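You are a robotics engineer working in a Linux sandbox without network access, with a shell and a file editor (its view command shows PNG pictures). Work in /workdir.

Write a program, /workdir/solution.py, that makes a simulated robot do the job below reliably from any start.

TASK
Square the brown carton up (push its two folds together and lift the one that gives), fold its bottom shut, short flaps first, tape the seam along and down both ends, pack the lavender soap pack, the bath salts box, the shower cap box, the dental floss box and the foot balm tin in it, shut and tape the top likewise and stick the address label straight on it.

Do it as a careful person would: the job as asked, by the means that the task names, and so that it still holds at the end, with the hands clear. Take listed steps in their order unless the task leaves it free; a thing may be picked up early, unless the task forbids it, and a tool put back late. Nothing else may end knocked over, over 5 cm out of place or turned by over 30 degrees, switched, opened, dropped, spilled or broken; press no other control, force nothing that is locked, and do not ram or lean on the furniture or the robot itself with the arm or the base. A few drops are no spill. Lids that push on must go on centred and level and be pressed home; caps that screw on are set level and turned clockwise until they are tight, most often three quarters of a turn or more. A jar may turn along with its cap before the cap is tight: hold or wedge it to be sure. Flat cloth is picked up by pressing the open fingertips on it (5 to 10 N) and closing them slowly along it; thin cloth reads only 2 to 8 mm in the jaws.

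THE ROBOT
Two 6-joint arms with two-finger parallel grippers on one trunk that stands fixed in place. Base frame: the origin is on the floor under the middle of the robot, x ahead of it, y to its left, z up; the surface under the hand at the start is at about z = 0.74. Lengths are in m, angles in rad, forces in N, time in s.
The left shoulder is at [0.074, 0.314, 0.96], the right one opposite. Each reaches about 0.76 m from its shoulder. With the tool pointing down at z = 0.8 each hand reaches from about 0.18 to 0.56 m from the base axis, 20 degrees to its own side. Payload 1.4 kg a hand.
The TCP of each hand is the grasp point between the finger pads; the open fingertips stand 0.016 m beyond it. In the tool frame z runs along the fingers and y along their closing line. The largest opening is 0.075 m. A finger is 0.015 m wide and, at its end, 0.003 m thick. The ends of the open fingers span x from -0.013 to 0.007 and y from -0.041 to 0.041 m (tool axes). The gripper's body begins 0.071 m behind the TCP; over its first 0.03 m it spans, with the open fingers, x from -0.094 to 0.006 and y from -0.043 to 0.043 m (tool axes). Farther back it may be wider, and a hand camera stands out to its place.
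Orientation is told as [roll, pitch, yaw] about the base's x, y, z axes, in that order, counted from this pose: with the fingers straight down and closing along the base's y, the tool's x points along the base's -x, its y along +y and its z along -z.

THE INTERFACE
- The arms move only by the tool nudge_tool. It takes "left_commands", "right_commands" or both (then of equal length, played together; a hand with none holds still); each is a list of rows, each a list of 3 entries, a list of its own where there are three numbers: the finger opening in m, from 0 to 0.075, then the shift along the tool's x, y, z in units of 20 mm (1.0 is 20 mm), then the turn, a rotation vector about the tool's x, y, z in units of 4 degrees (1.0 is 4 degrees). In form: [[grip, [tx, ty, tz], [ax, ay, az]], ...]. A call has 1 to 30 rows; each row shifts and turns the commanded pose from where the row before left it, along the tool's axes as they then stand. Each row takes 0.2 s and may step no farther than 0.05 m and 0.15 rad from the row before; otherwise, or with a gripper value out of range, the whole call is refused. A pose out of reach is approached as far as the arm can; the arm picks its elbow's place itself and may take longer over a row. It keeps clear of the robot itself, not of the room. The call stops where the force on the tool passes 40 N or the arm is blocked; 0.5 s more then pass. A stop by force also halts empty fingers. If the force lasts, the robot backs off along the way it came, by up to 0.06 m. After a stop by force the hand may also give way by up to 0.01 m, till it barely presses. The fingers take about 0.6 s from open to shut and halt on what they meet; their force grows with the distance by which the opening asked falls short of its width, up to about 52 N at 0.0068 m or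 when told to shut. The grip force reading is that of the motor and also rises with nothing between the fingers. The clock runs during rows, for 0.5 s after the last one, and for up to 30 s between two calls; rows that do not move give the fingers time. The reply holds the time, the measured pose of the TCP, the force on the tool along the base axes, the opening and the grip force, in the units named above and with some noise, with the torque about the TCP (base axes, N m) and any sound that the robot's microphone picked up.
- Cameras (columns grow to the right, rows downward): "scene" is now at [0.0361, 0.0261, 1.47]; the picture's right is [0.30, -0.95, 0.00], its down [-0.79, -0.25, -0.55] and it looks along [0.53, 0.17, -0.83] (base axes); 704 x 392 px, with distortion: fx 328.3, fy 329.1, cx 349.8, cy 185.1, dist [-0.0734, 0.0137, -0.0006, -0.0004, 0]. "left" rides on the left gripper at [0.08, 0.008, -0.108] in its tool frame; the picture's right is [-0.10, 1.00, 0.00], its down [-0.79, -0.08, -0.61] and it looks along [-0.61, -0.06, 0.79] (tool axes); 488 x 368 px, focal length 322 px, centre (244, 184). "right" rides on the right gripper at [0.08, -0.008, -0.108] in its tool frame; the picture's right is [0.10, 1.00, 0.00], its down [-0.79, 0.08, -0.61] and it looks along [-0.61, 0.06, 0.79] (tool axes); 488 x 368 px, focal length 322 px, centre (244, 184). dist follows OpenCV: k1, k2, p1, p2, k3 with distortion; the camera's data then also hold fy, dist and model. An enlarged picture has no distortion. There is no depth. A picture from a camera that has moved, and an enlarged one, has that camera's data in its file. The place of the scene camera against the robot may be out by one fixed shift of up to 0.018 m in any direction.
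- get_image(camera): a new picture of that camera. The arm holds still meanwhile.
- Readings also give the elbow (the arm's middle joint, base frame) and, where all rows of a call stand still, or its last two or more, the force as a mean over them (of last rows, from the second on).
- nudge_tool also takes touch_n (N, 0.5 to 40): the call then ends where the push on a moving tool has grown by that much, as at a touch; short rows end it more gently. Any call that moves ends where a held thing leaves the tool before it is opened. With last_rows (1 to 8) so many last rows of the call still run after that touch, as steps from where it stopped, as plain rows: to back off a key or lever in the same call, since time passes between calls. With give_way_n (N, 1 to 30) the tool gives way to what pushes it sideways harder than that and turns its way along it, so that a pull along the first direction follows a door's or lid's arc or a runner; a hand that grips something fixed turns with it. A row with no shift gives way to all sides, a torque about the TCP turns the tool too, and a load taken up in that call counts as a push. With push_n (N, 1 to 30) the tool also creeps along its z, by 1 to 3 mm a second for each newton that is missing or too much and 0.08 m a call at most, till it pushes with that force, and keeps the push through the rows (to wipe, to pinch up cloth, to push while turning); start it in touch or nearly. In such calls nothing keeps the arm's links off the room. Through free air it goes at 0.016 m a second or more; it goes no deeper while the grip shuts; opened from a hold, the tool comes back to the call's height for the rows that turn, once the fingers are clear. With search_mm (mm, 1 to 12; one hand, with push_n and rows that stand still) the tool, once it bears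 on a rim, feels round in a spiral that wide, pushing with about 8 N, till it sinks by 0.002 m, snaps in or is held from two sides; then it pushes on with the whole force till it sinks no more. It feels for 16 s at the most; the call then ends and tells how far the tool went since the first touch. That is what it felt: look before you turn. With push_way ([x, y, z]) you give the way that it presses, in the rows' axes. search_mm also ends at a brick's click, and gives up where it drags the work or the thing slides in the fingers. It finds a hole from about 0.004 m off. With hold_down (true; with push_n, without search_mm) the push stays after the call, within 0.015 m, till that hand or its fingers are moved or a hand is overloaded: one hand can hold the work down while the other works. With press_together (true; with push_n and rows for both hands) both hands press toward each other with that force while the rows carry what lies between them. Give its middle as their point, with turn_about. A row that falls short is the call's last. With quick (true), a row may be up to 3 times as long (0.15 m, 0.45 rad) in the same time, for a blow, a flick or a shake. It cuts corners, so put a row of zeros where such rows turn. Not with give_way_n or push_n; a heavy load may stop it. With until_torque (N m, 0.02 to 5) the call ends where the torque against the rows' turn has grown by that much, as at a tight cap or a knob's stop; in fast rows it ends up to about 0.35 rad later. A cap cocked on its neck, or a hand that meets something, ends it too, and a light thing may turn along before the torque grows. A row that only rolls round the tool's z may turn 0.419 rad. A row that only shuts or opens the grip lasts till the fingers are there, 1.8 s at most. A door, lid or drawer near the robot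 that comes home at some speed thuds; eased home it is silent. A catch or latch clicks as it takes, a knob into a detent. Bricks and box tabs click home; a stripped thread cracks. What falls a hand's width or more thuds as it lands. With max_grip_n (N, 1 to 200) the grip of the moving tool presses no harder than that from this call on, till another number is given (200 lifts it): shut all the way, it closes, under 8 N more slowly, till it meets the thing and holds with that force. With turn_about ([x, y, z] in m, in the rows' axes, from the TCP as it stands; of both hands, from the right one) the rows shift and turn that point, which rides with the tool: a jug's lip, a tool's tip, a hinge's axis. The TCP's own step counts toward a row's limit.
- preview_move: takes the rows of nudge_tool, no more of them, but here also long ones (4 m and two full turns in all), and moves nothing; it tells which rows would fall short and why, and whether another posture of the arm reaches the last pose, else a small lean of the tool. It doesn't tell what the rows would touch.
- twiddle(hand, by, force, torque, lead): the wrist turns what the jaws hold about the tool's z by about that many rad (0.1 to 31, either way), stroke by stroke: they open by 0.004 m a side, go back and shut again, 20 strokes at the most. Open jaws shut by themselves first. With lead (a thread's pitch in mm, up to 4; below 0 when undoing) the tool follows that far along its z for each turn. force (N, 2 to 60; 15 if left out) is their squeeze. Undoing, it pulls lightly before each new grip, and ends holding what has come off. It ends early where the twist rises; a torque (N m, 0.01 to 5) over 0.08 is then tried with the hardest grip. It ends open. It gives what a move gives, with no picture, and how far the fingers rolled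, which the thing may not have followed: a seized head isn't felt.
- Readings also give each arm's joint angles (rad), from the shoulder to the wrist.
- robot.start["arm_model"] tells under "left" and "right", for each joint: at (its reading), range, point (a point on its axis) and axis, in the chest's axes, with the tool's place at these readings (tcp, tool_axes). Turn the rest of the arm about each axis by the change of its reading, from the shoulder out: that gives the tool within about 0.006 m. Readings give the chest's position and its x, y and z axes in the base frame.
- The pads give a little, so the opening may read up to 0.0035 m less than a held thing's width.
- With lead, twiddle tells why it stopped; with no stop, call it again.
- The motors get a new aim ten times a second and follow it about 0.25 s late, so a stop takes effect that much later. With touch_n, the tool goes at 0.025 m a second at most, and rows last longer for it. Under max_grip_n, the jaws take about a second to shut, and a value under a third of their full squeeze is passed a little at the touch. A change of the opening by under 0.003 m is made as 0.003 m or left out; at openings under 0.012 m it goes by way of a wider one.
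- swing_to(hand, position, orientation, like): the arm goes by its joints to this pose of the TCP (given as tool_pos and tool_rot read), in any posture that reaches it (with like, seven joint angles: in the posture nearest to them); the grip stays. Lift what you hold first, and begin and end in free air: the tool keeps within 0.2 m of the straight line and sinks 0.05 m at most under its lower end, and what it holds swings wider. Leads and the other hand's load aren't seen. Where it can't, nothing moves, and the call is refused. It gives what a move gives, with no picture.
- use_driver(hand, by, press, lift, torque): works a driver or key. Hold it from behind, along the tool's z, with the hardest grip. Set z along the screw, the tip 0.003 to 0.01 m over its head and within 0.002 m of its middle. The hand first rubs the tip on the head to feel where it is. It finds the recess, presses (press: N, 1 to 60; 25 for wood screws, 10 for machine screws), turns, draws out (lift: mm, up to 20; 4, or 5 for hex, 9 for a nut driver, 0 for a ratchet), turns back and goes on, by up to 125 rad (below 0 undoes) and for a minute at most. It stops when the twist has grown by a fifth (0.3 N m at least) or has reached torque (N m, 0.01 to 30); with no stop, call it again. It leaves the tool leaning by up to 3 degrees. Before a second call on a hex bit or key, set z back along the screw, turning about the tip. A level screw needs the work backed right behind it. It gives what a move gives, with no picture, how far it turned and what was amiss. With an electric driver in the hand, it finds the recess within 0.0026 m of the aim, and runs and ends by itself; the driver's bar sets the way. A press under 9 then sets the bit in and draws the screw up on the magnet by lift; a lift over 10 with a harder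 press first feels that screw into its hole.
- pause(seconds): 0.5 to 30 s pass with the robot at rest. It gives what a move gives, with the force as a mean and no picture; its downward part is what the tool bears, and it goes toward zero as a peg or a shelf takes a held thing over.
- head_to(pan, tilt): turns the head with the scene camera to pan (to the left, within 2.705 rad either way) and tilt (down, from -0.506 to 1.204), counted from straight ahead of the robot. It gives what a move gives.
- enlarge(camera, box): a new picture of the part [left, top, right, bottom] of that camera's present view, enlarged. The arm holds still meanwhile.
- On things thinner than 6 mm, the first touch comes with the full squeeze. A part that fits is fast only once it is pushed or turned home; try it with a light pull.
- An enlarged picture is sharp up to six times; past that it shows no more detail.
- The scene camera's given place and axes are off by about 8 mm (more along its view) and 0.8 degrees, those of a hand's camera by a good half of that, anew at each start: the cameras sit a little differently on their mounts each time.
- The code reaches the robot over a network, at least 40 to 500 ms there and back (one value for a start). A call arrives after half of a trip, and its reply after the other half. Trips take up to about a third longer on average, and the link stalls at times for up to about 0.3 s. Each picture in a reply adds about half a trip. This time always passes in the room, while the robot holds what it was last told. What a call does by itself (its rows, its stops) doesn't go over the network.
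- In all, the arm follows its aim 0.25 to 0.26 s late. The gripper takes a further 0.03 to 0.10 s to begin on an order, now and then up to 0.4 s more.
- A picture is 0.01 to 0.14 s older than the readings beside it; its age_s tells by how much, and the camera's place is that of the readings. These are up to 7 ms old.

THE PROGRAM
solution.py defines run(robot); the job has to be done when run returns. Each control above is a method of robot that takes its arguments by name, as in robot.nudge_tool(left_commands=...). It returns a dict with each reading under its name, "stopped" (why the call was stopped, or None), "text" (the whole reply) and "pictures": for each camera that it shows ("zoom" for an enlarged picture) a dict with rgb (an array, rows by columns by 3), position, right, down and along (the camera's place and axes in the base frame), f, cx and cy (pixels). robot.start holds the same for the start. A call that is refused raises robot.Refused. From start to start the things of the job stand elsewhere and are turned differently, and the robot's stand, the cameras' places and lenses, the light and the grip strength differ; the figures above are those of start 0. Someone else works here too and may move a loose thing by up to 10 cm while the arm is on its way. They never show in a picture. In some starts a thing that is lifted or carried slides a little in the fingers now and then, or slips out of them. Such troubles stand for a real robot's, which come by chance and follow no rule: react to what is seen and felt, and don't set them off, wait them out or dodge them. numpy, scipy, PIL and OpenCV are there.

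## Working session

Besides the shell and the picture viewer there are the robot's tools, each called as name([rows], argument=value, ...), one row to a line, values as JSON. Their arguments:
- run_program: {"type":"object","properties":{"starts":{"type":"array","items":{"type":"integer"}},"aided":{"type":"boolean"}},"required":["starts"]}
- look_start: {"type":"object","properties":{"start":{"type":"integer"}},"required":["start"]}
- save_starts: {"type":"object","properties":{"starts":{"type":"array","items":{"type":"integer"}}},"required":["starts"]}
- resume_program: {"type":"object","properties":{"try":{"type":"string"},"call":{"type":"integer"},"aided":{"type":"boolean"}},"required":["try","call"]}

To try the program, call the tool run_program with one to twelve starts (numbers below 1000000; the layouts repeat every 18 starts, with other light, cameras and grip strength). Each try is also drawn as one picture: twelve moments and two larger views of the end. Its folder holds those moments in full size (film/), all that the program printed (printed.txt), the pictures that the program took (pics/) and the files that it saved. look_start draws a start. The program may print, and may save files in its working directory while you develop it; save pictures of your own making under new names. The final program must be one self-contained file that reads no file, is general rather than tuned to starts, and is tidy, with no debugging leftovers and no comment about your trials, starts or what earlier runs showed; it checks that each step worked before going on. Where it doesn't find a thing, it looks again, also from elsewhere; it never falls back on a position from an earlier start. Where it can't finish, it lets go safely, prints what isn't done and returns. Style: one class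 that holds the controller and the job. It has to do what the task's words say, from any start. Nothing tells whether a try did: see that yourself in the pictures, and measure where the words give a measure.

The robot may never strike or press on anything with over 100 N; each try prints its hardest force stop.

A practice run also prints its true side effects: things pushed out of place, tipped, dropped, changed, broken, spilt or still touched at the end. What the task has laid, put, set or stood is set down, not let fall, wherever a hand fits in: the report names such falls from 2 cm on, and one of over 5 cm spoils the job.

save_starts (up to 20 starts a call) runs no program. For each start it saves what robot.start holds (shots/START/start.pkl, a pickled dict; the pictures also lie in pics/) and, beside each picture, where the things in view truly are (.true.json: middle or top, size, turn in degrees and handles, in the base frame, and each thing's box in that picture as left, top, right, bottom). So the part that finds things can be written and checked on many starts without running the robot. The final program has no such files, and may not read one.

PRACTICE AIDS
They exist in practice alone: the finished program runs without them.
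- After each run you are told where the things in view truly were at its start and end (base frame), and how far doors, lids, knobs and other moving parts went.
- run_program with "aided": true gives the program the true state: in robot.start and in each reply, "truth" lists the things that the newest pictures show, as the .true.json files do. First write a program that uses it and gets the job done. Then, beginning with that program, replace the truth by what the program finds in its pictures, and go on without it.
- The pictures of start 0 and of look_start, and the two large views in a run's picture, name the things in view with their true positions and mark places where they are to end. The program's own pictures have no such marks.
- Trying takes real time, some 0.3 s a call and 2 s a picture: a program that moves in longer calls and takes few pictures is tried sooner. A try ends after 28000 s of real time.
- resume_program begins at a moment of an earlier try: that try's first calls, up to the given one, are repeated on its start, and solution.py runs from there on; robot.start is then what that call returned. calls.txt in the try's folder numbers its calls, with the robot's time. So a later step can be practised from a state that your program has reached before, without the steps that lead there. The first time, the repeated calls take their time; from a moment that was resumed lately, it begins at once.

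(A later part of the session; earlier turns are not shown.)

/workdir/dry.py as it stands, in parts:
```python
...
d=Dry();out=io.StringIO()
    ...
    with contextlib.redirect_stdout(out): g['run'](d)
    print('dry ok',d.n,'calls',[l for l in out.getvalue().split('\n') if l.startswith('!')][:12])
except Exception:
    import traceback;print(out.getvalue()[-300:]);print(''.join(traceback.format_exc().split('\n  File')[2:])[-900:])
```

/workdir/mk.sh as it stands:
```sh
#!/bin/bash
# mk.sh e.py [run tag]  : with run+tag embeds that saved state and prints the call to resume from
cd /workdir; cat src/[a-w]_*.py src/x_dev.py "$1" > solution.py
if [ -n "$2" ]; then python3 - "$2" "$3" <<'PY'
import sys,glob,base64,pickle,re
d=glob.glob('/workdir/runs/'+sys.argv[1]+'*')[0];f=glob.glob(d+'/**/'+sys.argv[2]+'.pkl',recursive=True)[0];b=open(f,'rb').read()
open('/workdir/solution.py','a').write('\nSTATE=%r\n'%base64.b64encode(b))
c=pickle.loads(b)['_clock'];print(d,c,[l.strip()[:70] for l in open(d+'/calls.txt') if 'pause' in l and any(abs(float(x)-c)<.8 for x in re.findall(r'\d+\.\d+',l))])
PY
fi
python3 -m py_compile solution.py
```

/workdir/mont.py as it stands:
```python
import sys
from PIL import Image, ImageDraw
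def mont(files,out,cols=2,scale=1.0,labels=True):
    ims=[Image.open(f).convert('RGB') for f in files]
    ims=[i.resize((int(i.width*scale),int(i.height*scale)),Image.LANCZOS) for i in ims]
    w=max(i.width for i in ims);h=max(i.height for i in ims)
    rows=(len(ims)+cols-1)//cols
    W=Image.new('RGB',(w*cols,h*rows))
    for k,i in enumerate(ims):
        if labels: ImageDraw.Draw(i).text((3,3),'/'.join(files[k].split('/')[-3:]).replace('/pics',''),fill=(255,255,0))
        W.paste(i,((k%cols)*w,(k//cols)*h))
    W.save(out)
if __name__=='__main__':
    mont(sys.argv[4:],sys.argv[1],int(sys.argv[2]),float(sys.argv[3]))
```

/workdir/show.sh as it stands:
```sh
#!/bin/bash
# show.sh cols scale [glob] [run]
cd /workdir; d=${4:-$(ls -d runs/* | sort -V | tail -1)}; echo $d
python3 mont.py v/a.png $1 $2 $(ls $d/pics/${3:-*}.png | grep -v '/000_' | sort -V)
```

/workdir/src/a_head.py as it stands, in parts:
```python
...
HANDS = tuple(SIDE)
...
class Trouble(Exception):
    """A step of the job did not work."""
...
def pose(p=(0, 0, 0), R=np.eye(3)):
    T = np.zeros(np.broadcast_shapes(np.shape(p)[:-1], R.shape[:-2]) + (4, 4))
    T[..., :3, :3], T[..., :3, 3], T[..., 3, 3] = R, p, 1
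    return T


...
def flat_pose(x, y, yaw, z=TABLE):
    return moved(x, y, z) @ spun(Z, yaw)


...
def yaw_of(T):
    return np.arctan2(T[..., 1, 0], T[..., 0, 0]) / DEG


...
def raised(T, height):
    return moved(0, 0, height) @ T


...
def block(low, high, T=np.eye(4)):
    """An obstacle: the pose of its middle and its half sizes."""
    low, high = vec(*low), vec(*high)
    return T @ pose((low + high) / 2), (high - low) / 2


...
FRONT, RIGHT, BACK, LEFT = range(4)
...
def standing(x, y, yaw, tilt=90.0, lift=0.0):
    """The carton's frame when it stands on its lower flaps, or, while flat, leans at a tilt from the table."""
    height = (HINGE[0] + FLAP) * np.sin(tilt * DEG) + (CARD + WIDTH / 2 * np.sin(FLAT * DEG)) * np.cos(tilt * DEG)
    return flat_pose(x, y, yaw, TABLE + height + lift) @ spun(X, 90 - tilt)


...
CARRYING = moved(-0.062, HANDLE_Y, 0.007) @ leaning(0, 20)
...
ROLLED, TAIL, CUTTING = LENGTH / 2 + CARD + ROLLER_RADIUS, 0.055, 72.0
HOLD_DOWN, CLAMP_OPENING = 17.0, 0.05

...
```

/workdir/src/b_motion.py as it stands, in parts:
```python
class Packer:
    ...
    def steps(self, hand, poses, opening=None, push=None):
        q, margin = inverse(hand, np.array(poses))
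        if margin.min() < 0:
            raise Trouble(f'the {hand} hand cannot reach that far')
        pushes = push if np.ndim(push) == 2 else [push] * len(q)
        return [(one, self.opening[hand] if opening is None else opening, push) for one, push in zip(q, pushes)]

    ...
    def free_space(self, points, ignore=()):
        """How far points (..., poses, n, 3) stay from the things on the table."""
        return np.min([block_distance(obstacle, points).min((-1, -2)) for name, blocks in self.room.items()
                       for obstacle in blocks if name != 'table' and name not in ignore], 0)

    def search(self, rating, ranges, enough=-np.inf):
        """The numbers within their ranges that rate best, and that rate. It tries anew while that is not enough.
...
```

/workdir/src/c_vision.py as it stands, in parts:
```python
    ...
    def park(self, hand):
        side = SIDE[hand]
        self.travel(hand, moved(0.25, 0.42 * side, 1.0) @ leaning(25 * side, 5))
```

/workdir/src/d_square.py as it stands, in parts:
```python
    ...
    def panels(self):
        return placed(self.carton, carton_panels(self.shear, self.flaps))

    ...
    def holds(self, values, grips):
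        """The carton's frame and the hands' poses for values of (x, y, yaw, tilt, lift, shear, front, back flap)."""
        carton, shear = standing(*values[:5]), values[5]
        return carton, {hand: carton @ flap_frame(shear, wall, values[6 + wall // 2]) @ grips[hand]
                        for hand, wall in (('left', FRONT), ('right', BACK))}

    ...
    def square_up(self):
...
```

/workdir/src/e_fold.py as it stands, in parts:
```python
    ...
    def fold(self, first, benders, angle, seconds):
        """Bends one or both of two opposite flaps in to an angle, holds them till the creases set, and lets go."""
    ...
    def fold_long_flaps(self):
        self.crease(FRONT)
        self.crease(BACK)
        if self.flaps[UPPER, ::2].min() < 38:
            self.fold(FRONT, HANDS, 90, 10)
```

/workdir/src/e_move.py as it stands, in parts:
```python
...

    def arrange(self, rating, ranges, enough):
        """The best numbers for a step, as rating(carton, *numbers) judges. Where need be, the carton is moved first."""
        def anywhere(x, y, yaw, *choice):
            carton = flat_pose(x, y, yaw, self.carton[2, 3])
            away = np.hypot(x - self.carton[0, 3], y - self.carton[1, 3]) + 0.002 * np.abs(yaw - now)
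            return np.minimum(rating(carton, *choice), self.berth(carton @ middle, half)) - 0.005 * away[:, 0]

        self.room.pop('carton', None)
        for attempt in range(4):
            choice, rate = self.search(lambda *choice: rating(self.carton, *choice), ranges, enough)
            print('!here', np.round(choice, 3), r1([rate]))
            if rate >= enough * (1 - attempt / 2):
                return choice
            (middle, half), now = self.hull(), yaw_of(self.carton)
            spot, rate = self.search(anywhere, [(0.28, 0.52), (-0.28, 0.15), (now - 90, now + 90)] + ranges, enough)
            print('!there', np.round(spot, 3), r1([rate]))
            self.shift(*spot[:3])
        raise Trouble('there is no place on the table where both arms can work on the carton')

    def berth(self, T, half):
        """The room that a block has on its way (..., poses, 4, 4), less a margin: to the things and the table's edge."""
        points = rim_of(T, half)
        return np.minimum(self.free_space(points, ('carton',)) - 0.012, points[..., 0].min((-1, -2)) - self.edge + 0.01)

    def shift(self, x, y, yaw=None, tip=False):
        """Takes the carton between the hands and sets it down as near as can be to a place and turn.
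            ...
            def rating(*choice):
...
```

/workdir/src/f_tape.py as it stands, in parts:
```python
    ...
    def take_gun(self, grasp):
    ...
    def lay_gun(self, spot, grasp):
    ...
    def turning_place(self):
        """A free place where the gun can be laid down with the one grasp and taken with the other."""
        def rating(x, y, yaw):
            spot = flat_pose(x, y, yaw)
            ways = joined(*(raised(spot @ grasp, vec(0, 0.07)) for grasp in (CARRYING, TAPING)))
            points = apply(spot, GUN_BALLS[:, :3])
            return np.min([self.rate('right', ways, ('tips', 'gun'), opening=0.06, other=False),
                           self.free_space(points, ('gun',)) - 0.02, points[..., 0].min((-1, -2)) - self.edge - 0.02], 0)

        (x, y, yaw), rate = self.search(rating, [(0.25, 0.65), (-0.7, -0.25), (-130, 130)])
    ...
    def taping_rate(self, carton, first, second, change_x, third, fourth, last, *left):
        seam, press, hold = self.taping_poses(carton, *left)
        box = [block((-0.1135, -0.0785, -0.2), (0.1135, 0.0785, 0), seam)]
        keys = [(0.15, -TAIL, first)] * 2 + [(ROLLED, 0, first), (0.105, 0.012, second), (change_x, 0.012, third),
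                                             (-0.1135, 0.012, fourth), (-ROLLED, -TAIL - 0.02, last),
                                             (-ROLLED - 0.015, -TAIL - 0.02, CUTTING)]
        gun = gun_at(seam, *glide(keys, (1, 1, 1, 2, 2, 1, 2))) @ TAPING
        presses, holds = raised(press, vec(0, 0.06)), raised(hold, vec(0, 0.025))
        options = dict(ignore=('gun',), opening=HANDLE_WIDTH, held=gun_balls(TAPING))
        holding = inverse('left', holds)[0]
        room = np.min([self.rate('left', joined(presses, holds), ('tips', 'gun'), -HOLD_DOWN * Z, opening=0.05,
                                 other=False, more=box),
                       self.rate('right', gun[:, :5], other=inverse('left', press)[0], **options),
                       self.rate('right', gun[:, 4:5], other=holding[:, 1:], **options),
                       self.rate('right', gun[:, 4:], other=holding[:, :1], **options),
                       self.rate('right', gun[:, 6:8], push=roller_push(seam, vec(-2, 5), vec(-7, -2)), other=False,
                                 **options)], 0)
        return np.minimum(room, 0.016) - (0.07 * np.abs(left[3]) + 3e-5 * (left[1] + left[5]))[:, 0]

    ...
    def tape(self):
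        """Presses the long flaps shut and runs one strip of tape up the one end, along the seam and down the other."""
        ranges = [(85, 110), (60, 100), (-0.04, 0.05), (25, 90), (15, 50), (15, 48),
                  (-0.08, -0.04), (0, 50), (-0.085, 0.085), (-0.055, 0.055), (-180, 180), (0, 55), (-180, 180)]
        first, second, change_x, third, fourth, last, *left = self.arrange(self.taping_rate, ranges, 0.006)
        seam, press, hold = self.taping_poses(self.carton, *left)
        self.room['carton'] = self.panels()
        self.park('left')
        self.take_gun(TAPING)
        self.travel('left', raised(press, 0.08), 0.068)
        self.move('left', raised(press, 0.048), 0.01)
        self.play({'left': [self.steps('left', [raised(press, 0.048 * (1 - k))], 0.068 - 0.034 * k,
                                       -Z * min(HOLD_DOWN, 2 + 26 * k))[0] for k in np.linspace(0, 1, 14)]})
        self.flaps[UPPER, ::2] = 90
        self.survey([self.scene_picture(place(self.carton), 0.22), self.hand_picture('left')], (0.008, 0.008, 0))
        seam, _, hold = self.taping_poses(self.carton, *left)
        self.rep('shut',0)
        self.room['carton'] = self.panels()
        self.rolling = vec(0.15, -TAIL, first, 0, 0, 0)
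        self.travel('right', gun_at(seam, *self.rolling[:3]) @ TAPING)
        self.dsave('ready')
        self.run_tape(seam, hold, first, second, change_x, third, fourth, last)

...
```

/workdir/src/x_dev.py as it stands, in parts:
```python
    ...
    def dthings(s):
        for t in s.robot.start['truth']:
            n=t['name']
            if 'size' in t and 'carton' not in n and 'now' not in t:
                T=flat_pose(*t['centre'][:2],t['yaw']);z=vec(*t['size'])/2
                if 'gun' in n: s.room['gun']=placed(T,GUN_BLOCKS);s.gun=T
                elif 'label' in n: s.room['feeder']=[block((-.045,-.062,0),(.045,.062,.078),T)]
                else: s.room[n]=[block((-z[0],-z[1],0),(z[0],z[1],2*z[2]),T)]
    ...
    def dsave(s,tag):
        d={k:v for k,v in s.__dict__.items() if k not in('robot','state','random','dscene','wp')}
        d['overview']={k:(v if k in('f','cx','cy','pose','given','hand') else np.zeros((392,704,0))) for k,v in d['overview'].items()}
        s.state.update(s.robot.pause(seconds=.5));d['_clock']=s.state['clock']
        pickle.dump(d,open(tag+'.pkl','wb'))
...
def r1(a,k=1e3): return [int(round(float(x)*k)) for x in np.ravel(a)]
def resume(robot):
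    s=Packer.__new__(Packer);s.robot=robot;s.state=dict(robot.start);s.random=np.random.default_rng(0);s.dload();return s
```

resume_program(try="056_start7", call=114, aided=true)

```text
start 7: the program crashed; ended at 339 s after 37 calls; force stops 0; side effects: pc carton back bottom is still touched; pc carton front bottom is still touched; pc gun is still touched; picture: runs/059_start7/film.png
truly, at the start (base frame, m): brown carton middle [0.426, 0.039, 0.742], turned -92.0 degrees; lavender soap pack middle [0.353, 0.226, 0.754], turned 92.0 degrees; brown carton inside top [0.381, 0.041, 0.818], turned -92.0 degrees; bath salts box middle [0.33, 0.336, 0.759], turned 92.0 degrees; shower cap box middle [0.433, 0.288, 0.751], turned -112.0 degrees; dental floss box middle [0.385, 0.445, 0.75], turned 28.0 degrees; foot balm tin middle [0.248, 0.269, 0.752], turned 164.0 degrees; address label middle [0.635, -0.202, 0.815], turned -69.0 degrees; blue tape gun middle [0.433, -0.408, 0.769], turned -7.0 degrees; brown carton left bottom flap middle [0.342, 0.078, 0.748], turned to 0.0 degrees (shut 90.0, open 0.0); brown carton right bottom flap middle [0.333, -0.142, 0.744], turned to -0.0 degrees (shut 90.0, open 0.0); brown carton left wall middle [0.427, 0.074, 0.748], turned to 2.0 degrees (shut 90.0, open 0.0); brown carton front bottom flap middle [0.337, 0.043, 0.742], turned to 0.0 degrees (shut 90.0, open 0.0); brown carton right wall middle [0.418, -0.146, 0.744], turned to 2.0 degrees (shut 90.0, open 0.0); brown carton back bottom flap middle [0.331, -0.107, 0.751], turned to 0.0 degrees (shut 90.0, open 0.0); brown carton back wall middle [0.419, -0.111, 0.751], turned to 178.0 degrees (shut 90.0, open 0.0)
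truly, at the end (base frame, m): brown carton middle [0.462, 0.012, 0.866], turned 147.0 degrees; lavender soap pack middle [0.353, 0.226, 0.754], turned 92.0 degrees; brown carton inside top [0.42, -0.052, 0.911], turned 147.0 degrees; bath salts box middle [0.33, 0.336, 0.759], turned 92.0 degrees; shower cap box middle [0.433, 0.288, 0.751], turned -112.0 degrees; dental floss box middle [0.385, 0.445, 0.75], turned 28.0 degrees; foot balm tin middle [0.248, 0.269, 0.752], turned 164.0 degrees; address label middle [0.635, -0.202, 0.815], turned -69.0 degrees; brown carton front bottom flap middle [0.441, -0.02, 0.917], turned to 90.5 degrees (shut 90.0, open 0.0); brown carton back bottom flap middle [0.393, -0.081, 0.917], turned to 90.4 degrees (shut 90.0, open 0.0); brown carton right bottom flap middle [0.355, -0.011, 0.91], turned to 94.3 degrees (shut 90.0, open 0.0); blue tape gun middle [0.63, -0.183, 1.065], turned 148.0 degrees; brown carton left bottom flap middle [0.48, -0.09, 0.909], turned to 95.7 degrees (shut 90.0, open 0.0); brown carton back wall middle [0.372, -0.113, 0.866], turned to 92.5 degrees (shut 90.0, open 0.0); brown carton right wall middle [0.323, 0.011, 0.866], turned to 87.5 degrees (shut 90.0, open 0.0); brown carton left wall middle [0.511, -0.112, 0.866], turned to 87.5 degrees (shut 90.0, open 0.0)
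truly, parts that move: brown carton left bottom flap turns from 90 (shut) to 0 (open) degrees: 0 at the start, 0 to 96.2 on the way, 95.7 at the end; brown carton right bottom flap turns from 90 (shut) to 0 (open) degrees: -0 at the start, -0 to 94.8 on the way, 94.3 at the end; brown carton left wall turns from 90 (shut) to 0 (open) degrees: 2 at the start, 2 to 87.5 on the way, 87.5 at the end; brown carton front bottom flap turns from 90 (shut) to 0 (open) degrees: 0 at the start, 0 to 90.5 on the way, 90.5 at the end; brown carton right wall turns from 90 (shut) to 0 (open) degrees: 2 at the start, 2 to 88.5 on the way, 87.5 at the end; brown carton back bottom flap turns from 90 (shut) to 0 (open) degrees: 0 at the start, 0 to 90.4 on the way, 90.4 at the end; brown carton back wall turns from 90 (shut) to 0 (open) degrees: 178 at the start, 91.5 to 178 on the way, 92.5 at the end; brown carton back top flap turns from 90 (shut) to 0 (open) degrees: 0 at the start, 0 to 0.4 on the way, 0.4 at the end
[12,0,3]w49.6 r[-117,14,22]F[-8,-1,3]w50.5 BBF=43.3 C[496,-20,886]y147t91 LBF=96.2 LW=87.4 RBF=94.7 RTF=1.2 RW=87.4 
!survey [464, -83, 866] [142, 88] [43, 95, 42, 96, 0, 0, 0, 0] [39] front [513, -24, 866]
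set l[167,23,-6]F[3,0,1]w49.6 r[-121,8,12]F[-1,-1,3]w50.0 BBF=43.3 C[516,-31,896]y145t91 FBF=43.1 LBF=96.2 LW=87.4 RTF=1.2 RW=87.4 
!here [106.873  90.673   0.043  82.816  44.481  36.828  -0.064  44.905  -0.082   0.055 -72.537  44.799 146.388] [9]
!survey [464, -83, 866] [147, 88] [90, 95, 90, 96, 0, 0, 0, 0] [20, 0] front [508, -21, 866]
shut l[80,-7,45]F[5,0,20]w34.8 r[-107,300,-32]F[0,-1,-1]w21.9 BBF=90.4 C[462,13,866]y147t90 FBF=90.5 LBF=95.7 LW=87.5 RBF=94.2 RW=87.5 
  136 1 -55 > 132 0 -64 p 108 F 0 0 -1 
  126 1 -55 > 121 -1 -66 p 108 F -1 0 -1 
  126 1 -55 > 60 -6 -53 p 119 F 0 1 -1 
  126 6 -35 > 60 1 -21 p 118 F 0 2 -1 
  126 5 -15 > 51 -3 5 p 120 F 0 1 -1 
  126 7 -8 > 77 5 6 p 115 F -1 2 0 
  126 3 -4 > 80 -1 6 p 114 F -1 0 -1 
  126 4 0 > 83 1 15 p 113 F 0 0 -1 
  126 3 4 > 84 1 16 p 114 F 0 1 -1 
  126 3 8 > 85 1 21 p 114 F 0 0 -1 
  126 2 12 > 83 0 22 p 114 F 0 1 -1 
  126 2 16 > 84 0 28 p 113 F 0 2 0 
Traceback (most recent call last):
  File "solution.py", line 1467, in run
    s.tape()
    ~~~~~~^^
  File "solution.py", line 1362, in tape
    self.run_tape(seam, hold, first, second, change_x, third, fourth, last)
    ~~~~~~~~~~~~~^^^^^^^^^^^^^^^^^^^^^^^^^^^^^^^^^^^^^^^^^^^^^^^^^^^^^^^^^^
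  File "solution.py", line 1372, in run_tape
    if self.roll(seam, ROLLED, z, first, -2.5, 2)[0] < wall - 0.005:
       ~~~~~~~~~^^^^^^^^^^^^^^^^^^^^^^^^^^^^^^^^^
  File "solution.py", line 1335, in roll
    if not self.follow('right', gun_at(seam @ moved(0, aside, 0), x, z, pitch) @ TAPING, 0,
           ~~~~~~~~~~~^^^^^^^^^^^^^^^^^^^^^^^^^^^^^^^^^^^^^^^^^^^^^^^^^^^^^^^^^^^^^^^^^^^^^
  File "solution.py", line 542, in follow
    return self.play({hand: self.steps(hand, poses, opening, push)}, **options)
                            ~~~~~~~~~~^^^^^^^^^^^^^^^^^^^^^^^^^^^^
  File "solution.py", line 537, in steps
    raise Trouble(f'the {hand} hand cannot reach that far')
<run_path>.Trouble: the right hand cannot reach that far
```

```bash
cd /workdir && ./show.sh 4 0.7
```

```text
runs/059_start7
```

View /workdir/v/a.png

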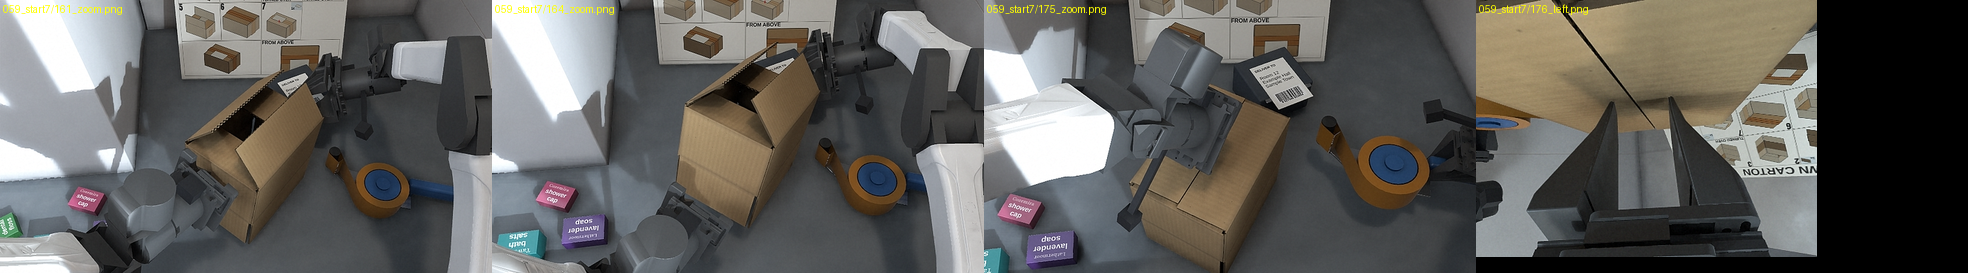

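```bash
cd /workdir && head -9 runs/059_start7/printed.txt | cut -c1-260; python3 mont.py v/a.png 2 1.2 runs/059_start7/pics/16[14]_zoom.png
```

```text
!here [ 89.458 100.      0.047  75.024  39.519  47.036  -0.072  43.407  -0.054   0.054 -31.287  55.     45.24 ] [1]
!there [  0.452  -0.075 149.945  86.414  68.928   0.022  87.896  36.382  43.766  -0.064  45.324  -0.029   0.054 -68.239  44.682 123.292] [9]
!shift [7, 11] 1 0 [447, -53, 33, 449, -67] [13, 20] [78, -24, -23, 56, -21, 61]
clamp l[118,21,-5]F[9,0,1]w49.6 r[-113,20,-2]F[-7,0,0]w49.9 BBF=43.3 C[492,-3,866]y125t90 FBF=43.1 FTF=1.1 LBF=96.2 RBF=94.7 RTF=1.2 RW=87.4 
mid l[108,24,14]F[9,0,2]w49.6 r[-116,19,-8]F[-7,-1,-2]w50.0 BBF=43.3 C[496,-11,882]y139t90 FBF=43.1 LBF=96.2 LW=87.4 RBF=94.7 RTF=1.2 RW=87.4 
down l[113,25,8]F[12,0,3]w49.6 r[-117,14,22]F[-8,-1,3]w50.5 BBF=43.3 C[496,-20,886]y147t91 LBF=96.2 LW=87.4 RBF=94.7 RTF=1.2 RW=87.4 
!survey [464, -83, 866] [142, 88] [43, 95, 42, 96, 0, 0, 0, 0] [39] front [513, -24, 866]
set l[167,23,-6]F[3,0,1]w49.6 r[-121,8,12]F[-1,-1,3]w50.0 BBF=43.3 C[516,-31,896]y145t91 FBF=43.1 LBF=96.2 LW=87.4 RTF=1.2 RW=87.4 
!here [106.873  90.673   0.043  82.816  44.481  36.828  -0.064  44.905  -0.082   0.055 -72.537  44.799 146.388] [9]
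```

View /workdir/v/a.png

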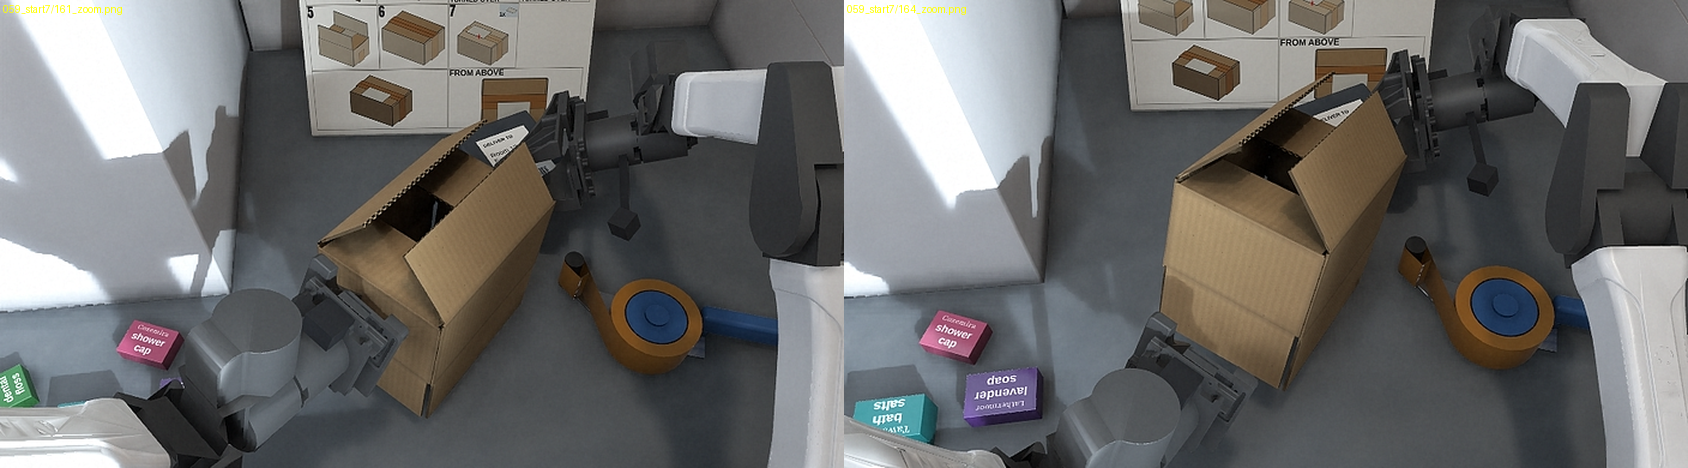

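```bash
cd /workdir && ls runs/059_start7/film; sed -n 115,140p runs/059_start7/calls.txt | awk '{printf "%s %s %s; ",$1,$2,$4}'; echo; python3 - <<'E'
from PIL import Image
import glob
f=sorted(glob.glob('runs/059_start7/film/*.png'))
print(Image.open(f[0]).size)
o=Image.new('RGB',(1800,900))
for k,n in enumerate(f[2:8]):
    im=Image.open(n);w,h=im.size
    o.paste(im.crop((int(w*.3),int(h*.05),int(w*.8),int(h*.72))).resize((600,450),Image.LANCZOS),(k%3*600,k//3*450))
o.save('v/a.png')
E
```

```text
00_257s.png
01_257s.png
02_280s.png
03_280s.png
04_300s.png
05_300s.png
06_318s.png
07_318s.png
08_336s.png
09_336s.png
10_339s.png
11_339s.png
115 259.7 nudge_tool; 116 261.3 nudge_tool; 117 262.1 nudge_tool; 118 263.3 nudge_tool; 119 264.7 nudge_tool; 120 279.9 nudge_tool; 121 283.8 nudge_tool; 122 286.1 nudge_tool; 123 288.7 nudge_tool; 124 288.8 enlarge; 125 291.4 nudge_tool; 126 293.6 nudge_tool; 127 293.7 enlarge; 128 299.8 nudge_tool; 129 303.6 nudge_tool; 130 305.4 nudge_tool; 131 306.7 nudge_tool; 132 308.5 nudge_tool; 133 313.7 nudge_tool; 134 315.1 nudge_tool; 135 318.5 nudge_tool; 136 318.5 enlarge; 137 318.6 get_image; 138 325.2 nudge_tool; 139 326.3 pause; 140 327.5 nudge_tool; 
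(640, 400)
```

View /workdir/v/a.png

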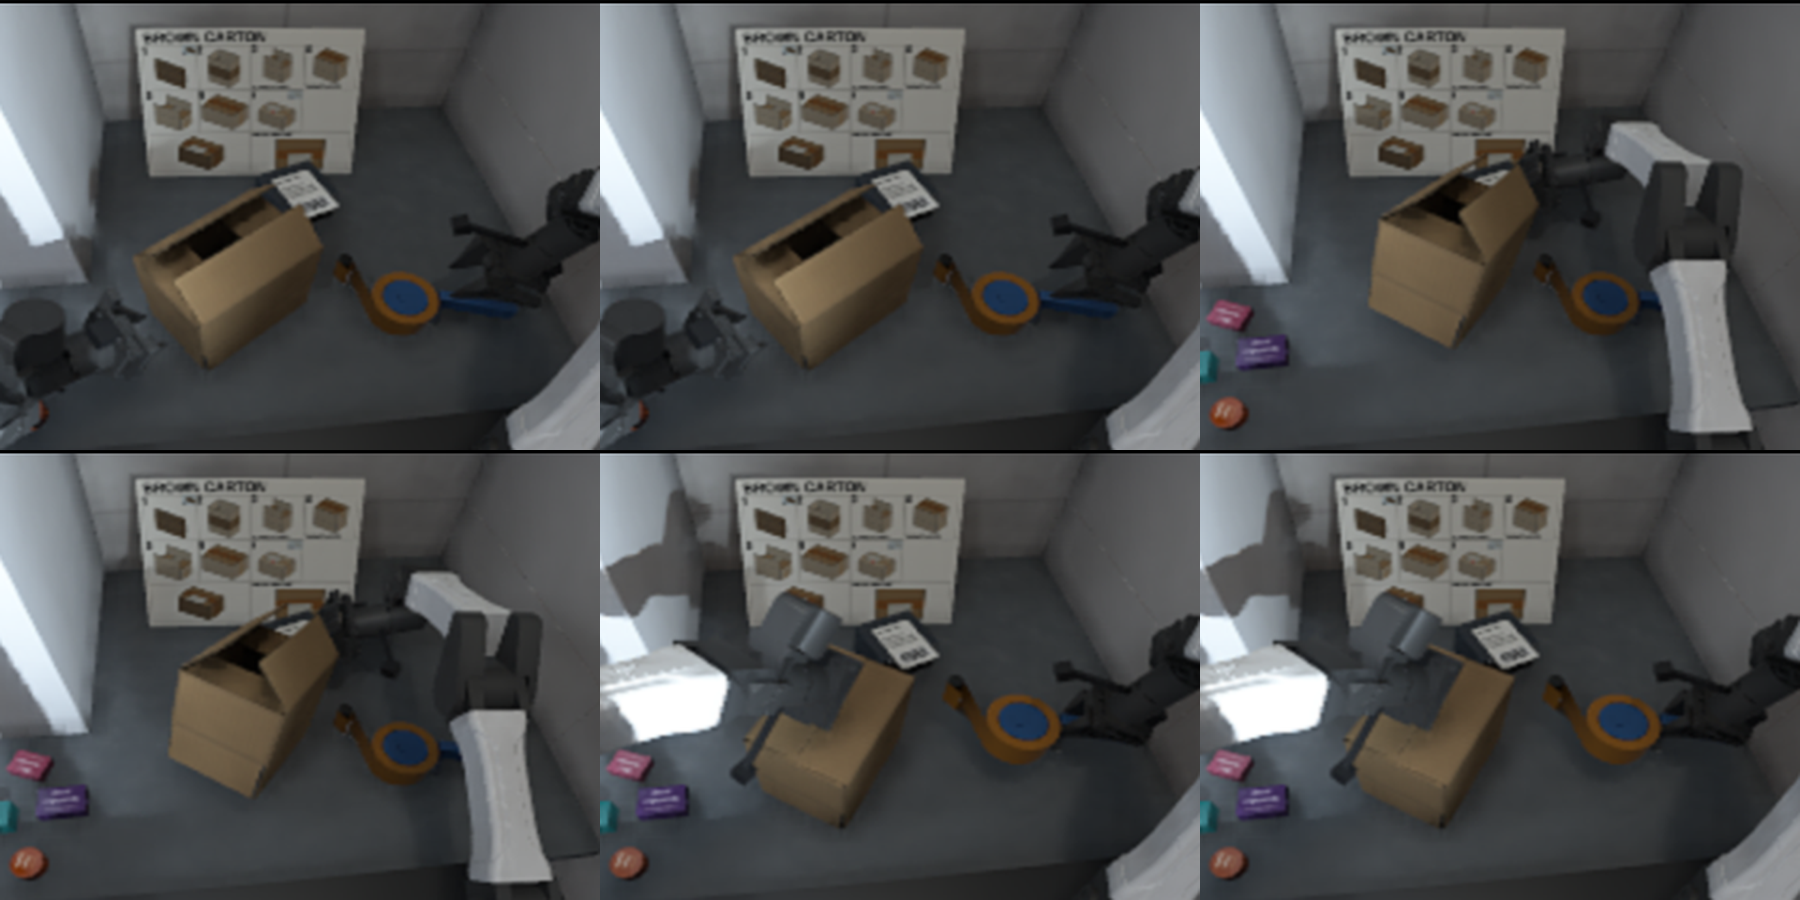

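```bash
cd /workdir
python3 - <<'E'
p='src/e_move.py';s=open(p).read()
a=s.index("    def arrange(");b=s.index("    def berth(")
s=s[:a]+'''    def best_place(self, rating, ranges, enough, near):
        """The x, y and yaw at which the carton stands best for a step, as near as can be to a given pose."""
        middle, half = block((-0.114, -0.079, -0.05), (0.114, 0.079, 0.05))
        now = yaw_of(near)

        def anywhere(x, y, yaw, *choice):
            carton = flat_pose(x, y, yaw, near[2, 3])
            away = np.hypot(x - near[0, 3], y - near[1, 3]) + 0.002 * np.abs(yaw - now)
            return np.minimum(rating(carton, *choice), self.berth(raised(carton, -0.05) @ middle, half)) - 0.005 * away[:, 0]

        spot, rate = self.search(anywhere, [(0.28, 0.52), (-0.28, 0.15), (now - 90, now + 90)] + ranges, enough)
        print('!there', np.round(spot, 3), r1([rate]))
        return spot[:3]

    def arrange(self, rating, ranges, enough):
        """The best numbers for a step, as rating(carton, *numbers) judges. Where need be, the carton is moved first."""
        self.room.pop('carton', None)
        for attempt in range(4):
            choice, rate = self.search(lambda *choice: rating(self.carton, *choice), ranges, enough)
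            print('!here', np.round(choice, 3), r1([rate]))
            if rate >= enough - 0.004 * attempt:
                return choice
            self.shift(*self.best_place(rating, ranges, enough, self.carton))
        raise Trouble('there is no place on the table where both arms can work on the carton')

'''+s[b:]
open(p,'w').write(s)
p='src/f_tape.py';s=open(p).read()
a=s.index("        ranges = [(85, 110)");b=s.index("        first, second, change_x, third, fourth, last, *left = self.arrange")
s=s[:a]+s[b:].replace("self.taping_rate, ranges, 0.006","self.taping_rate, TAPING_RANGES, 0.002")
s=s.replace('''            return np.min([self.rate('right', ways, ('tips', 'gun'), opening=0.06, other=False),
                           self.free_space(points, ('gun',)) - 0.02, points[..., 0].min((-1, -2)) - self.edge - 0.02], 0)
''','''            room = np.min([self.rate('right', ways, ('tips', 'gun'), opening=0.06, other=False),
                           self.free_space(points, ('gun',)) - 0.02, points[..., 0].min((-1, -2)) - self.edge - 0.02], 0)
            return np.minimum(room, 0.018) - 0.03 * points[..., 1].max((-1, -2))
''')
s=s.replace("3e-5 * (left[1] + left[5]))","3e-5 * (left[1] + left[5] + np.abs(first - 92)))")
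open(p,'w').write(s)
p='src/a_head.py';s=open(p).read()
s=s.replace("HOLD_DOWN, CLAMP_OPENING",'''# Pitches of the gun and the place where the left hand changes its hold; then the left hand's two holds.
TAPING_RANGES = [(85, 105), (60, 100), (-0.04, 0.05), (25, 90), (15, 50), (15, 48),
                 (-0.08, -0.04), (0, 50), (-0.085, 0.085), (-0.055, 0.055), (-180, 180), (0, 55), (-180, 180)]
HOLD_DOWN, CLAMP_OPENING''')
open(p,'w').write(s)
E
cat > e.py <<'E'
def run(robot):
    s=resume(robot);s.edge=.18;s.weight=1.0;s.dthings()
    s.bench=s.best_place(s.taping_rate,TAPING_RANGES,.006,standing(.42,-.08,-20))
    s.square_up();s.dsave('stand')
    s.fold(RIGHT,HANDS,150,8);s.dsave('short')
    s.fold_long_flaps()
    s.room['carton']=s.panels()
    s.park('left');s.dsave('long')
    spot=s.turning_place();s.take_gun(CARRYING);s.lay_gun(spot,CARRYING);s.dsave('gun')
    s.tape()
E
./mk.sh e.py 029 cal && sed -i 's/\[:12\])/[:30],sep="\\n")/' dry.py && time python3 dry.py 7
```

```text
/workdir/runs/029_start7 61.1 ['32 61.1 s pause']
 1 0 3 
  126 -11 0 > 91 2 28 p 96 F 0 1 3 
  126 -13 4 > 94 -2 32 p 95 F 1 0 3 
  126 -11 8 > 90 2 35 p 96 F 0 1 2 
  126 -13 12 > 94 -2 40 p 95 F 1 0 3 
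  126 -11 16 > 90 2 43 p 96 F 0 1 2 
  126 -12 20 > 94 -2 47 p 95 F 1 0 3 
!cmdgap [161, -18, 21] roll 1345
  126 -11 24 > 90 2 51 p 96 F 0 1 2 

^^^^^^^^^^^^^^^^^^^^^^^^^^^^^^^^^^^^^^^^ "/workdir/solution.py", line 1380, in run_tape
    if self.roll(seam, ROLLED, z, first, -2.5, 2)[0] < wall - 0.005:
       ~~~~~~~~~^^^^^^^^^^^^^^^^^^^^^^^^^^^^^^^^^ "/workdir/solution.py", line 1345, in roll
    if not self.follow('right', gun_at(seam @ moved(0, aside, 0), x, z, pitch) @ TAPING, 0,
           ~~~~~~~~~~~^^^^^^^^^^^^^^^^^^^^^^^^^^^^^^^^^^^^^^^^^^^^^^^^^^^^^^^^^^^^^^^^^^^^^
                       roller_push(seam, along, upward)):
                       ^^^^^^^^^^^^^^^^^^^^^^^^^^^^^^^^^ "/workdir/solution.py", line 545, in follow
    return self.play({hand: self.steps(hand, poses, opening, push)}, **options)
                            ~~~~~~~~~~^^^^^^^^^^^^^^^^^^^^^^^^^^^^ "/workdir/solution.py", line 540, in steps
    raise Trouble(f'the {hand} hand cannot reach that far')
<run_path>.Trouble: the right hand cannot reach that far

real	0m13.918s
user	0m13.637s
sys	0m0.190s
```

```bash
cd /workdir && sed -i 's/(ROLLED, 0, first), (0.105/(ROLLED, 0.02, first), (0.105/' src/f_tape.py && python3 - <<'E'
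p='/workdir/src/b_motion.py';s=open(p).read()
s=s.replace("        if margin.min() < 0:\n","        if margin.min() < -0.15:\n");open(p,'w').write(s)
E
./mk.sh e.py 029 cal && time python3 dry.py 7 | cut -c1-200
```

```text
/workdir/runs/029_start7 61.1 ['32 61.1 s pause']
dry ok
123
calls
['!there [  0.446  -0.073 -18.197  87.085  69.168   0.05   87.464  44.798  42.287  -0.061  27.417  -0.031   0.049 -85.12   42.697 156.512] [10]', '!pinch [-10] [1, 30, 55, 114]', '!plan [-73, 75, 423,
real	0m12.561s
user	0m12.633s
sys	0m0.083s
```

```bash
cd /workdir && python3 - <<'E'
s=open('dry.py').read()
import re
a=s.index("    print('dry ok'");b=s.index("except Exception")
s=s[:a]+"    print('dry ok',d.n,'calls');L=[l[l.index('!'):][:170] for l in out.getvalue().split('\\n') if '!' in l];print(*[l for l in L if 'cmdgap' not in l][:30],*[l for l in L if 'cmdgap' in l][:4],sep='\\n')\n"+s[b:]
open('dry.py','w').write(s)
E
python3 dry.py 7
```

```text
dry ok 123 calls
!there [  0.446  -0.073 -18.197  87.085  69.168   0.05   87.464  44.798  42.287  -0.061  27.417  -0.031   0.049 -85.12   42.697 156.512] [10]
!pinch [-10] [1, 30, 55, 114]
!plan [-73, 75, 423, -64] [1, 1] [11, 33, 25, -149, 43, 48, -24, -62, 13] [24]
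!grip right [-72, 0, 28] [-1, 10]
!fold [-39, 31, 35, 21, 59, -13, 44, 33] [4]
!crease {'l': ([85], [0, 68, 76], 133), 'r': ([85], [1, 68, 76], 133)}
!crease {'l': ([-85], [0, 70, 76], 129), 'r': ([-73], [0, -70, 61], 118)}
!park [400, -409] 36 [28]
!here [ 90.062  68.011   0.036  87.266  47.496  38.648  -0.079  24.272  -0.013   0.051 -85.747  43.031 151.564] [10]
!cmdgap [50, 152, 0] travel 689
```

resume_program(try="029_start7", call=32, aided=true)

```text
start 7: the program ran to its end; ended at 426 s after 180 calls; force stops 1, the hardest at 41 N; side effects: none; picture: runs/060_start7/film.png
truly, at the start (base frame, m): brown carton middle [0.426, 0.039, 0.742], turned -92.0 degrees; lavender soap pack middle [0.353, 0.226, 0.754], turned 92.0 degrees; brown carton inside top [0.381, 0.041, 0.818], turned -92.0 degrees; bath salts box middle [0.33, 0.336, 0.759], turned 92.0 degrees; shower cap box middle [0.433, 0.288, 0.751], turned -112.0 degrees; dental floss box middle [0.385, 0.445, 0.75], turned 28.0 degrees; foot balm tin middle [0.248, 0.269, 0.752], turned 164.0 degrees; address label middle [0.635, -0.202, 0.815], turned -69.0 degrees; blue tape gun middle [0.433, -0.408, 0.769], turned -7.0 degrees; brown carton left bottom flap middle [0.342, 0.078, 0.748], turned to 0.0 degrees (shut 90.0, open 0.0); brown carton right bottom flap middle [0.333, -0.142, 0.744], turned to -0.0 degrees (shut 90.0, open 0.0); brown carton left wall middle [0.427, 0.074, 0.748], turned to 2.0 degrees (shut 90.0, open 0.0); brown carton front bottom flap middle [0.337, 0.043, 0.742], turned to 0.0 degrees (shut 90.0, open 0.0); brown carton right wall middle [0.418, -0.146, 0.744], turned to 2.0 degrees (shut 90.0, open 0.0); brown carton back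 bottom flap middle [0.331, -0.107, 0.751], turned to 0.0 degrees (shut 90.0, open 0.0); brown carton back wall middle [0.419, -0.111, 0.751], turned to 178.0 degrees (shut 90.0, open 0.0)
truly, at the end (base frame, m): brown carton middle [0.466, -0.196, 0.877], turned -163.0 degrees; lavender soap pack middle [0.353, 0.226, 0.754], turned 92.0 degrees; brown carton inside top [0.482, -0.247, 0.806], turned -163.0 degrees; bath salts box middle [0.33, 0.336, 0.759], turned 92.0 degrees; shower cap box middle [0.433, 0.288, 0.751], turned -112.0 degrees; foot balm tin middle [0.248, 0.269, 0.752], turned 164.0 degrees; address label middle [0.635, -0.202, 0.815], turned -69.0 degrees; brown carton front top flap middle [0.441, -0.112, 0.867], turned to 0.7 degrees (shut 90.0, open 0.0); brown carton left top flap middle [0.508, -0.103, 0.804], turned to 0.6 degrees (shut 90.0, open 0.0); brown carton back top flap middle [0.361, -0.151, 0.744], turned to 2.7 degrees (shut 90.0, open 0.0); brown carton left wall middle [0.533, -0.183, 0.814], turned to 54.2 degrees (shut 90.0, open 0.0); brown carton right top flap middle [0.295, -0.167, 0.806], turned to 0.1 degrees (shut 90.0, open 0.0); brown carton back wall middle [0.387, -0.235, 0.752], turned to 125.8 degrees (shut 90.0, open 0.0); brown carton right wall middle [0.32, -0.248, 0.816], turned to 54.2 degrees (shut 90.0, open 0.0); brown carton front bottom flap middle [0.492, -0.281, 0.888], turned to -1.1 degrees (shut 90.0, open 0.0); brown carton left bottom flap middle [0.556, -0.264, 0.824], turned to 3.3 degrees (shut 90.0, open 0.0)
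truly, parts that move: brown carton left bottom flap turns from 90 (shut) to 0 (open) degrees: 0 at the start, 0 to 9.7 on the way, 3.3 at the end; brown carton right bottom flap turns from 90 (shut) to 0 (open) degrees: -0 at the start, -1.4 to 6.4 on the way, -1 at the end; brown carton left wall turns from 90 (shut) to 0 (open) degrees: 2 at the start, 2 to 135 on the way, 54.2 at the end; brown carton front bottom flap turns from 90 (shut) to 0 (open) degrees: 0 at the start, -11.9 to 0.2 on the way, -1.1 at the end; brown carton right wall turns from 90 (shut) to 0 (open) degrees: 2 at the start, 2 to 135 on the way, 54.2 at the end; brown carton back bottom flap turns from 90 (shut) to 0 (open) degrees: 0 at the start, -55.6 to 0.3 on the way, -18.9 at the end; brown carton back wall turns from 90 (shut) to 0 (open) degrees: 178 at the start, 45 to 178 on the way, 125.8 at the end; brown carton back top flap turns from 90 (shut) to 0 (open) degrees: 0 at the start, -2.9 to 3 on the way, 2.7 at the end
94 3 3 p 87 F 1 4 -2 
  126 -16 -4 > 97 4 9 p 87 F 1 4 -2 
  126 -19 0 > 98 0 12 p 87 F 1 4 -1 
  126 -19 4 > 99 0 18 p 86 F 1 4 -1 
  126 -19 8 > 97 -1 22 p 86 F 1 4 -1 
  126 -18 12 > 97 0 30 p 86 F 1 4 -1 
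  126 -18 16 > 96 0 34 p 86 F 1 4 -1 
  126 -18 20 > 97 0 37 p 86 F 1 4 -1 
  126 -18 24 > 96 0 42 p 86 F 1 4 -1 
  126 -18 28 > 97 0 45 p 86 F 1 4 -1 
  126 -18 32 > 96 0 50 p 86 F 1 4 -2 
  126 -18 36 > 95 -1 54 p 86 F 1 4 -2 
  110 -18 36 > 86 -5 39 p 87 F 1 4 -1 
  105 -15 12 > 66 -21 -24 p 93 F 1 3 -1 
  90 0 12 > 46 -8 -30 p 90 F 1 3 -1 
  65 6 12 > 10 -9 -37 p 84 F 1 3 -2 
  40 12 12 > -21 -6 -48 p 78 F 2 4 -3 
  40 16 12 > 11 0 -36 p 73 F 2 3 -1 
!cmdgap [6, 724, 104] run_tape 1388
off l[59,0,73]F[-1,0,-2]w33.5 r[9,-39,193]F[-4,-8,-1]w0.0 BTF=2.7 C[466,-196,877]y-163t174 FBF=-1.1 FTF=0.7 LTF=0.6 LW=54.2 RW=54.2 
hold l[43,-82,-33]F[0,1,1]w50.5 r[9,-39,193]F[-4,-8,-1]w0.0 BTF=2.7 C[466,-196,877]y-163t174 FBF=-1.1 FTF=0.7 LTF=0.6 LW=54.2 RW=54.2 
  18 16 12 > -42 -6 -55 p 72 F 3 5 -4 
  -5 21 12 > -65 -6 -64 p 66 F 3 4 -3 
  -27 25 12 > -83 -2 -68 p 59 F 3 4 -1 
  -50 25 12 > -97 -1 -71 p 52 F 3 4 -2 
  -72 25 12 > -110 4 -66 p 44 F 1 2 2 
  -95 22 12 > -123 13 -54 p 37 F 2 3 2 
  -102 13 12 > -120 22 -15 p 33 F -3 -2 5 
  -106 -2 12 > -123 11 -8 p 33 F -3 -1 5 
  -110 -10 12 > -126 4 -7 p 33 F -1 0 4 
  -114 -12 12 > -129 1 -6 p 33 F 0 2 3 
  -118 -13 12 > -132 0 -7 p 33 F 1 2 3 
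  -122 -13 12 > -138 0 -10 p 33 F -2 -1 5 
  -126 -13 12 > -141 -1 -12 p 33 F -2 -1 5 
!cmdgap [177, 314, 6] roll 1345
  -130 -12 12 > -145 1 -10 p 33 F -1 1 4 
!cmdgap [179, 315, 2] roll 1345
  -134 -13 12 > -149 0 -9 p 33 F -1 0 4 
!cmdgap [179, 316, -3] roll 1345
  -138 -13 12 > -153 0 -8 p 32 F -1 0 4 
!cmdgap [179, 318, -7] roll 1345
  -142 -13 12 > -156 0 -8 p 33 F -1 0 4 
!cmdgap [179, 321, -11] roll 1345
  -146 -13 12 > -161 1 -9 p 32 F 1 2 3 
!cmdgap [185, 247, -5] roll 1345
  -146 -13 -4 > -150 -5 -15 p 31 F -2 0 4 
  -126 -10 -8 > -98 -28 -3 p 26 F 0 1 4 
  -126 9 -30 > -93 -9 -22 p 30 F -2 -1 5 
  -126 16 -53 > -88 4 -38 p 35 F 0 1 4 
  -126 13 -75 > -82 4 -56 p 39 F -1 0 5 
  -126 10 -75 > -72 10 -47 p 46 F 1 1 3 
  -126 3 -75 > -62 9 -41 p 51 F 3 3 1 
  -126 -3 -75 > -48 9 -40 p 58 F 5 6 -3 
  -130 -10 -75 > -100 11 -56 p 66 F 5 8 -5 
  -150 -17 -75 > -128 6 -57 p 66 F 5 10 -7 
  -150 -22 -35 > -129 0 -19 p 67 F 4 9 -6 
cut l[45,-83,-36]F[0,1,0]w50.5 r[170,-12,211]F[-6,-20,-2]w0.0 BTF=2.7 C[466,-196,877]y-163t174 FBF=-1.1 FTF=0.7 LTF=0.6 LW=54.2 RW=54.2
```

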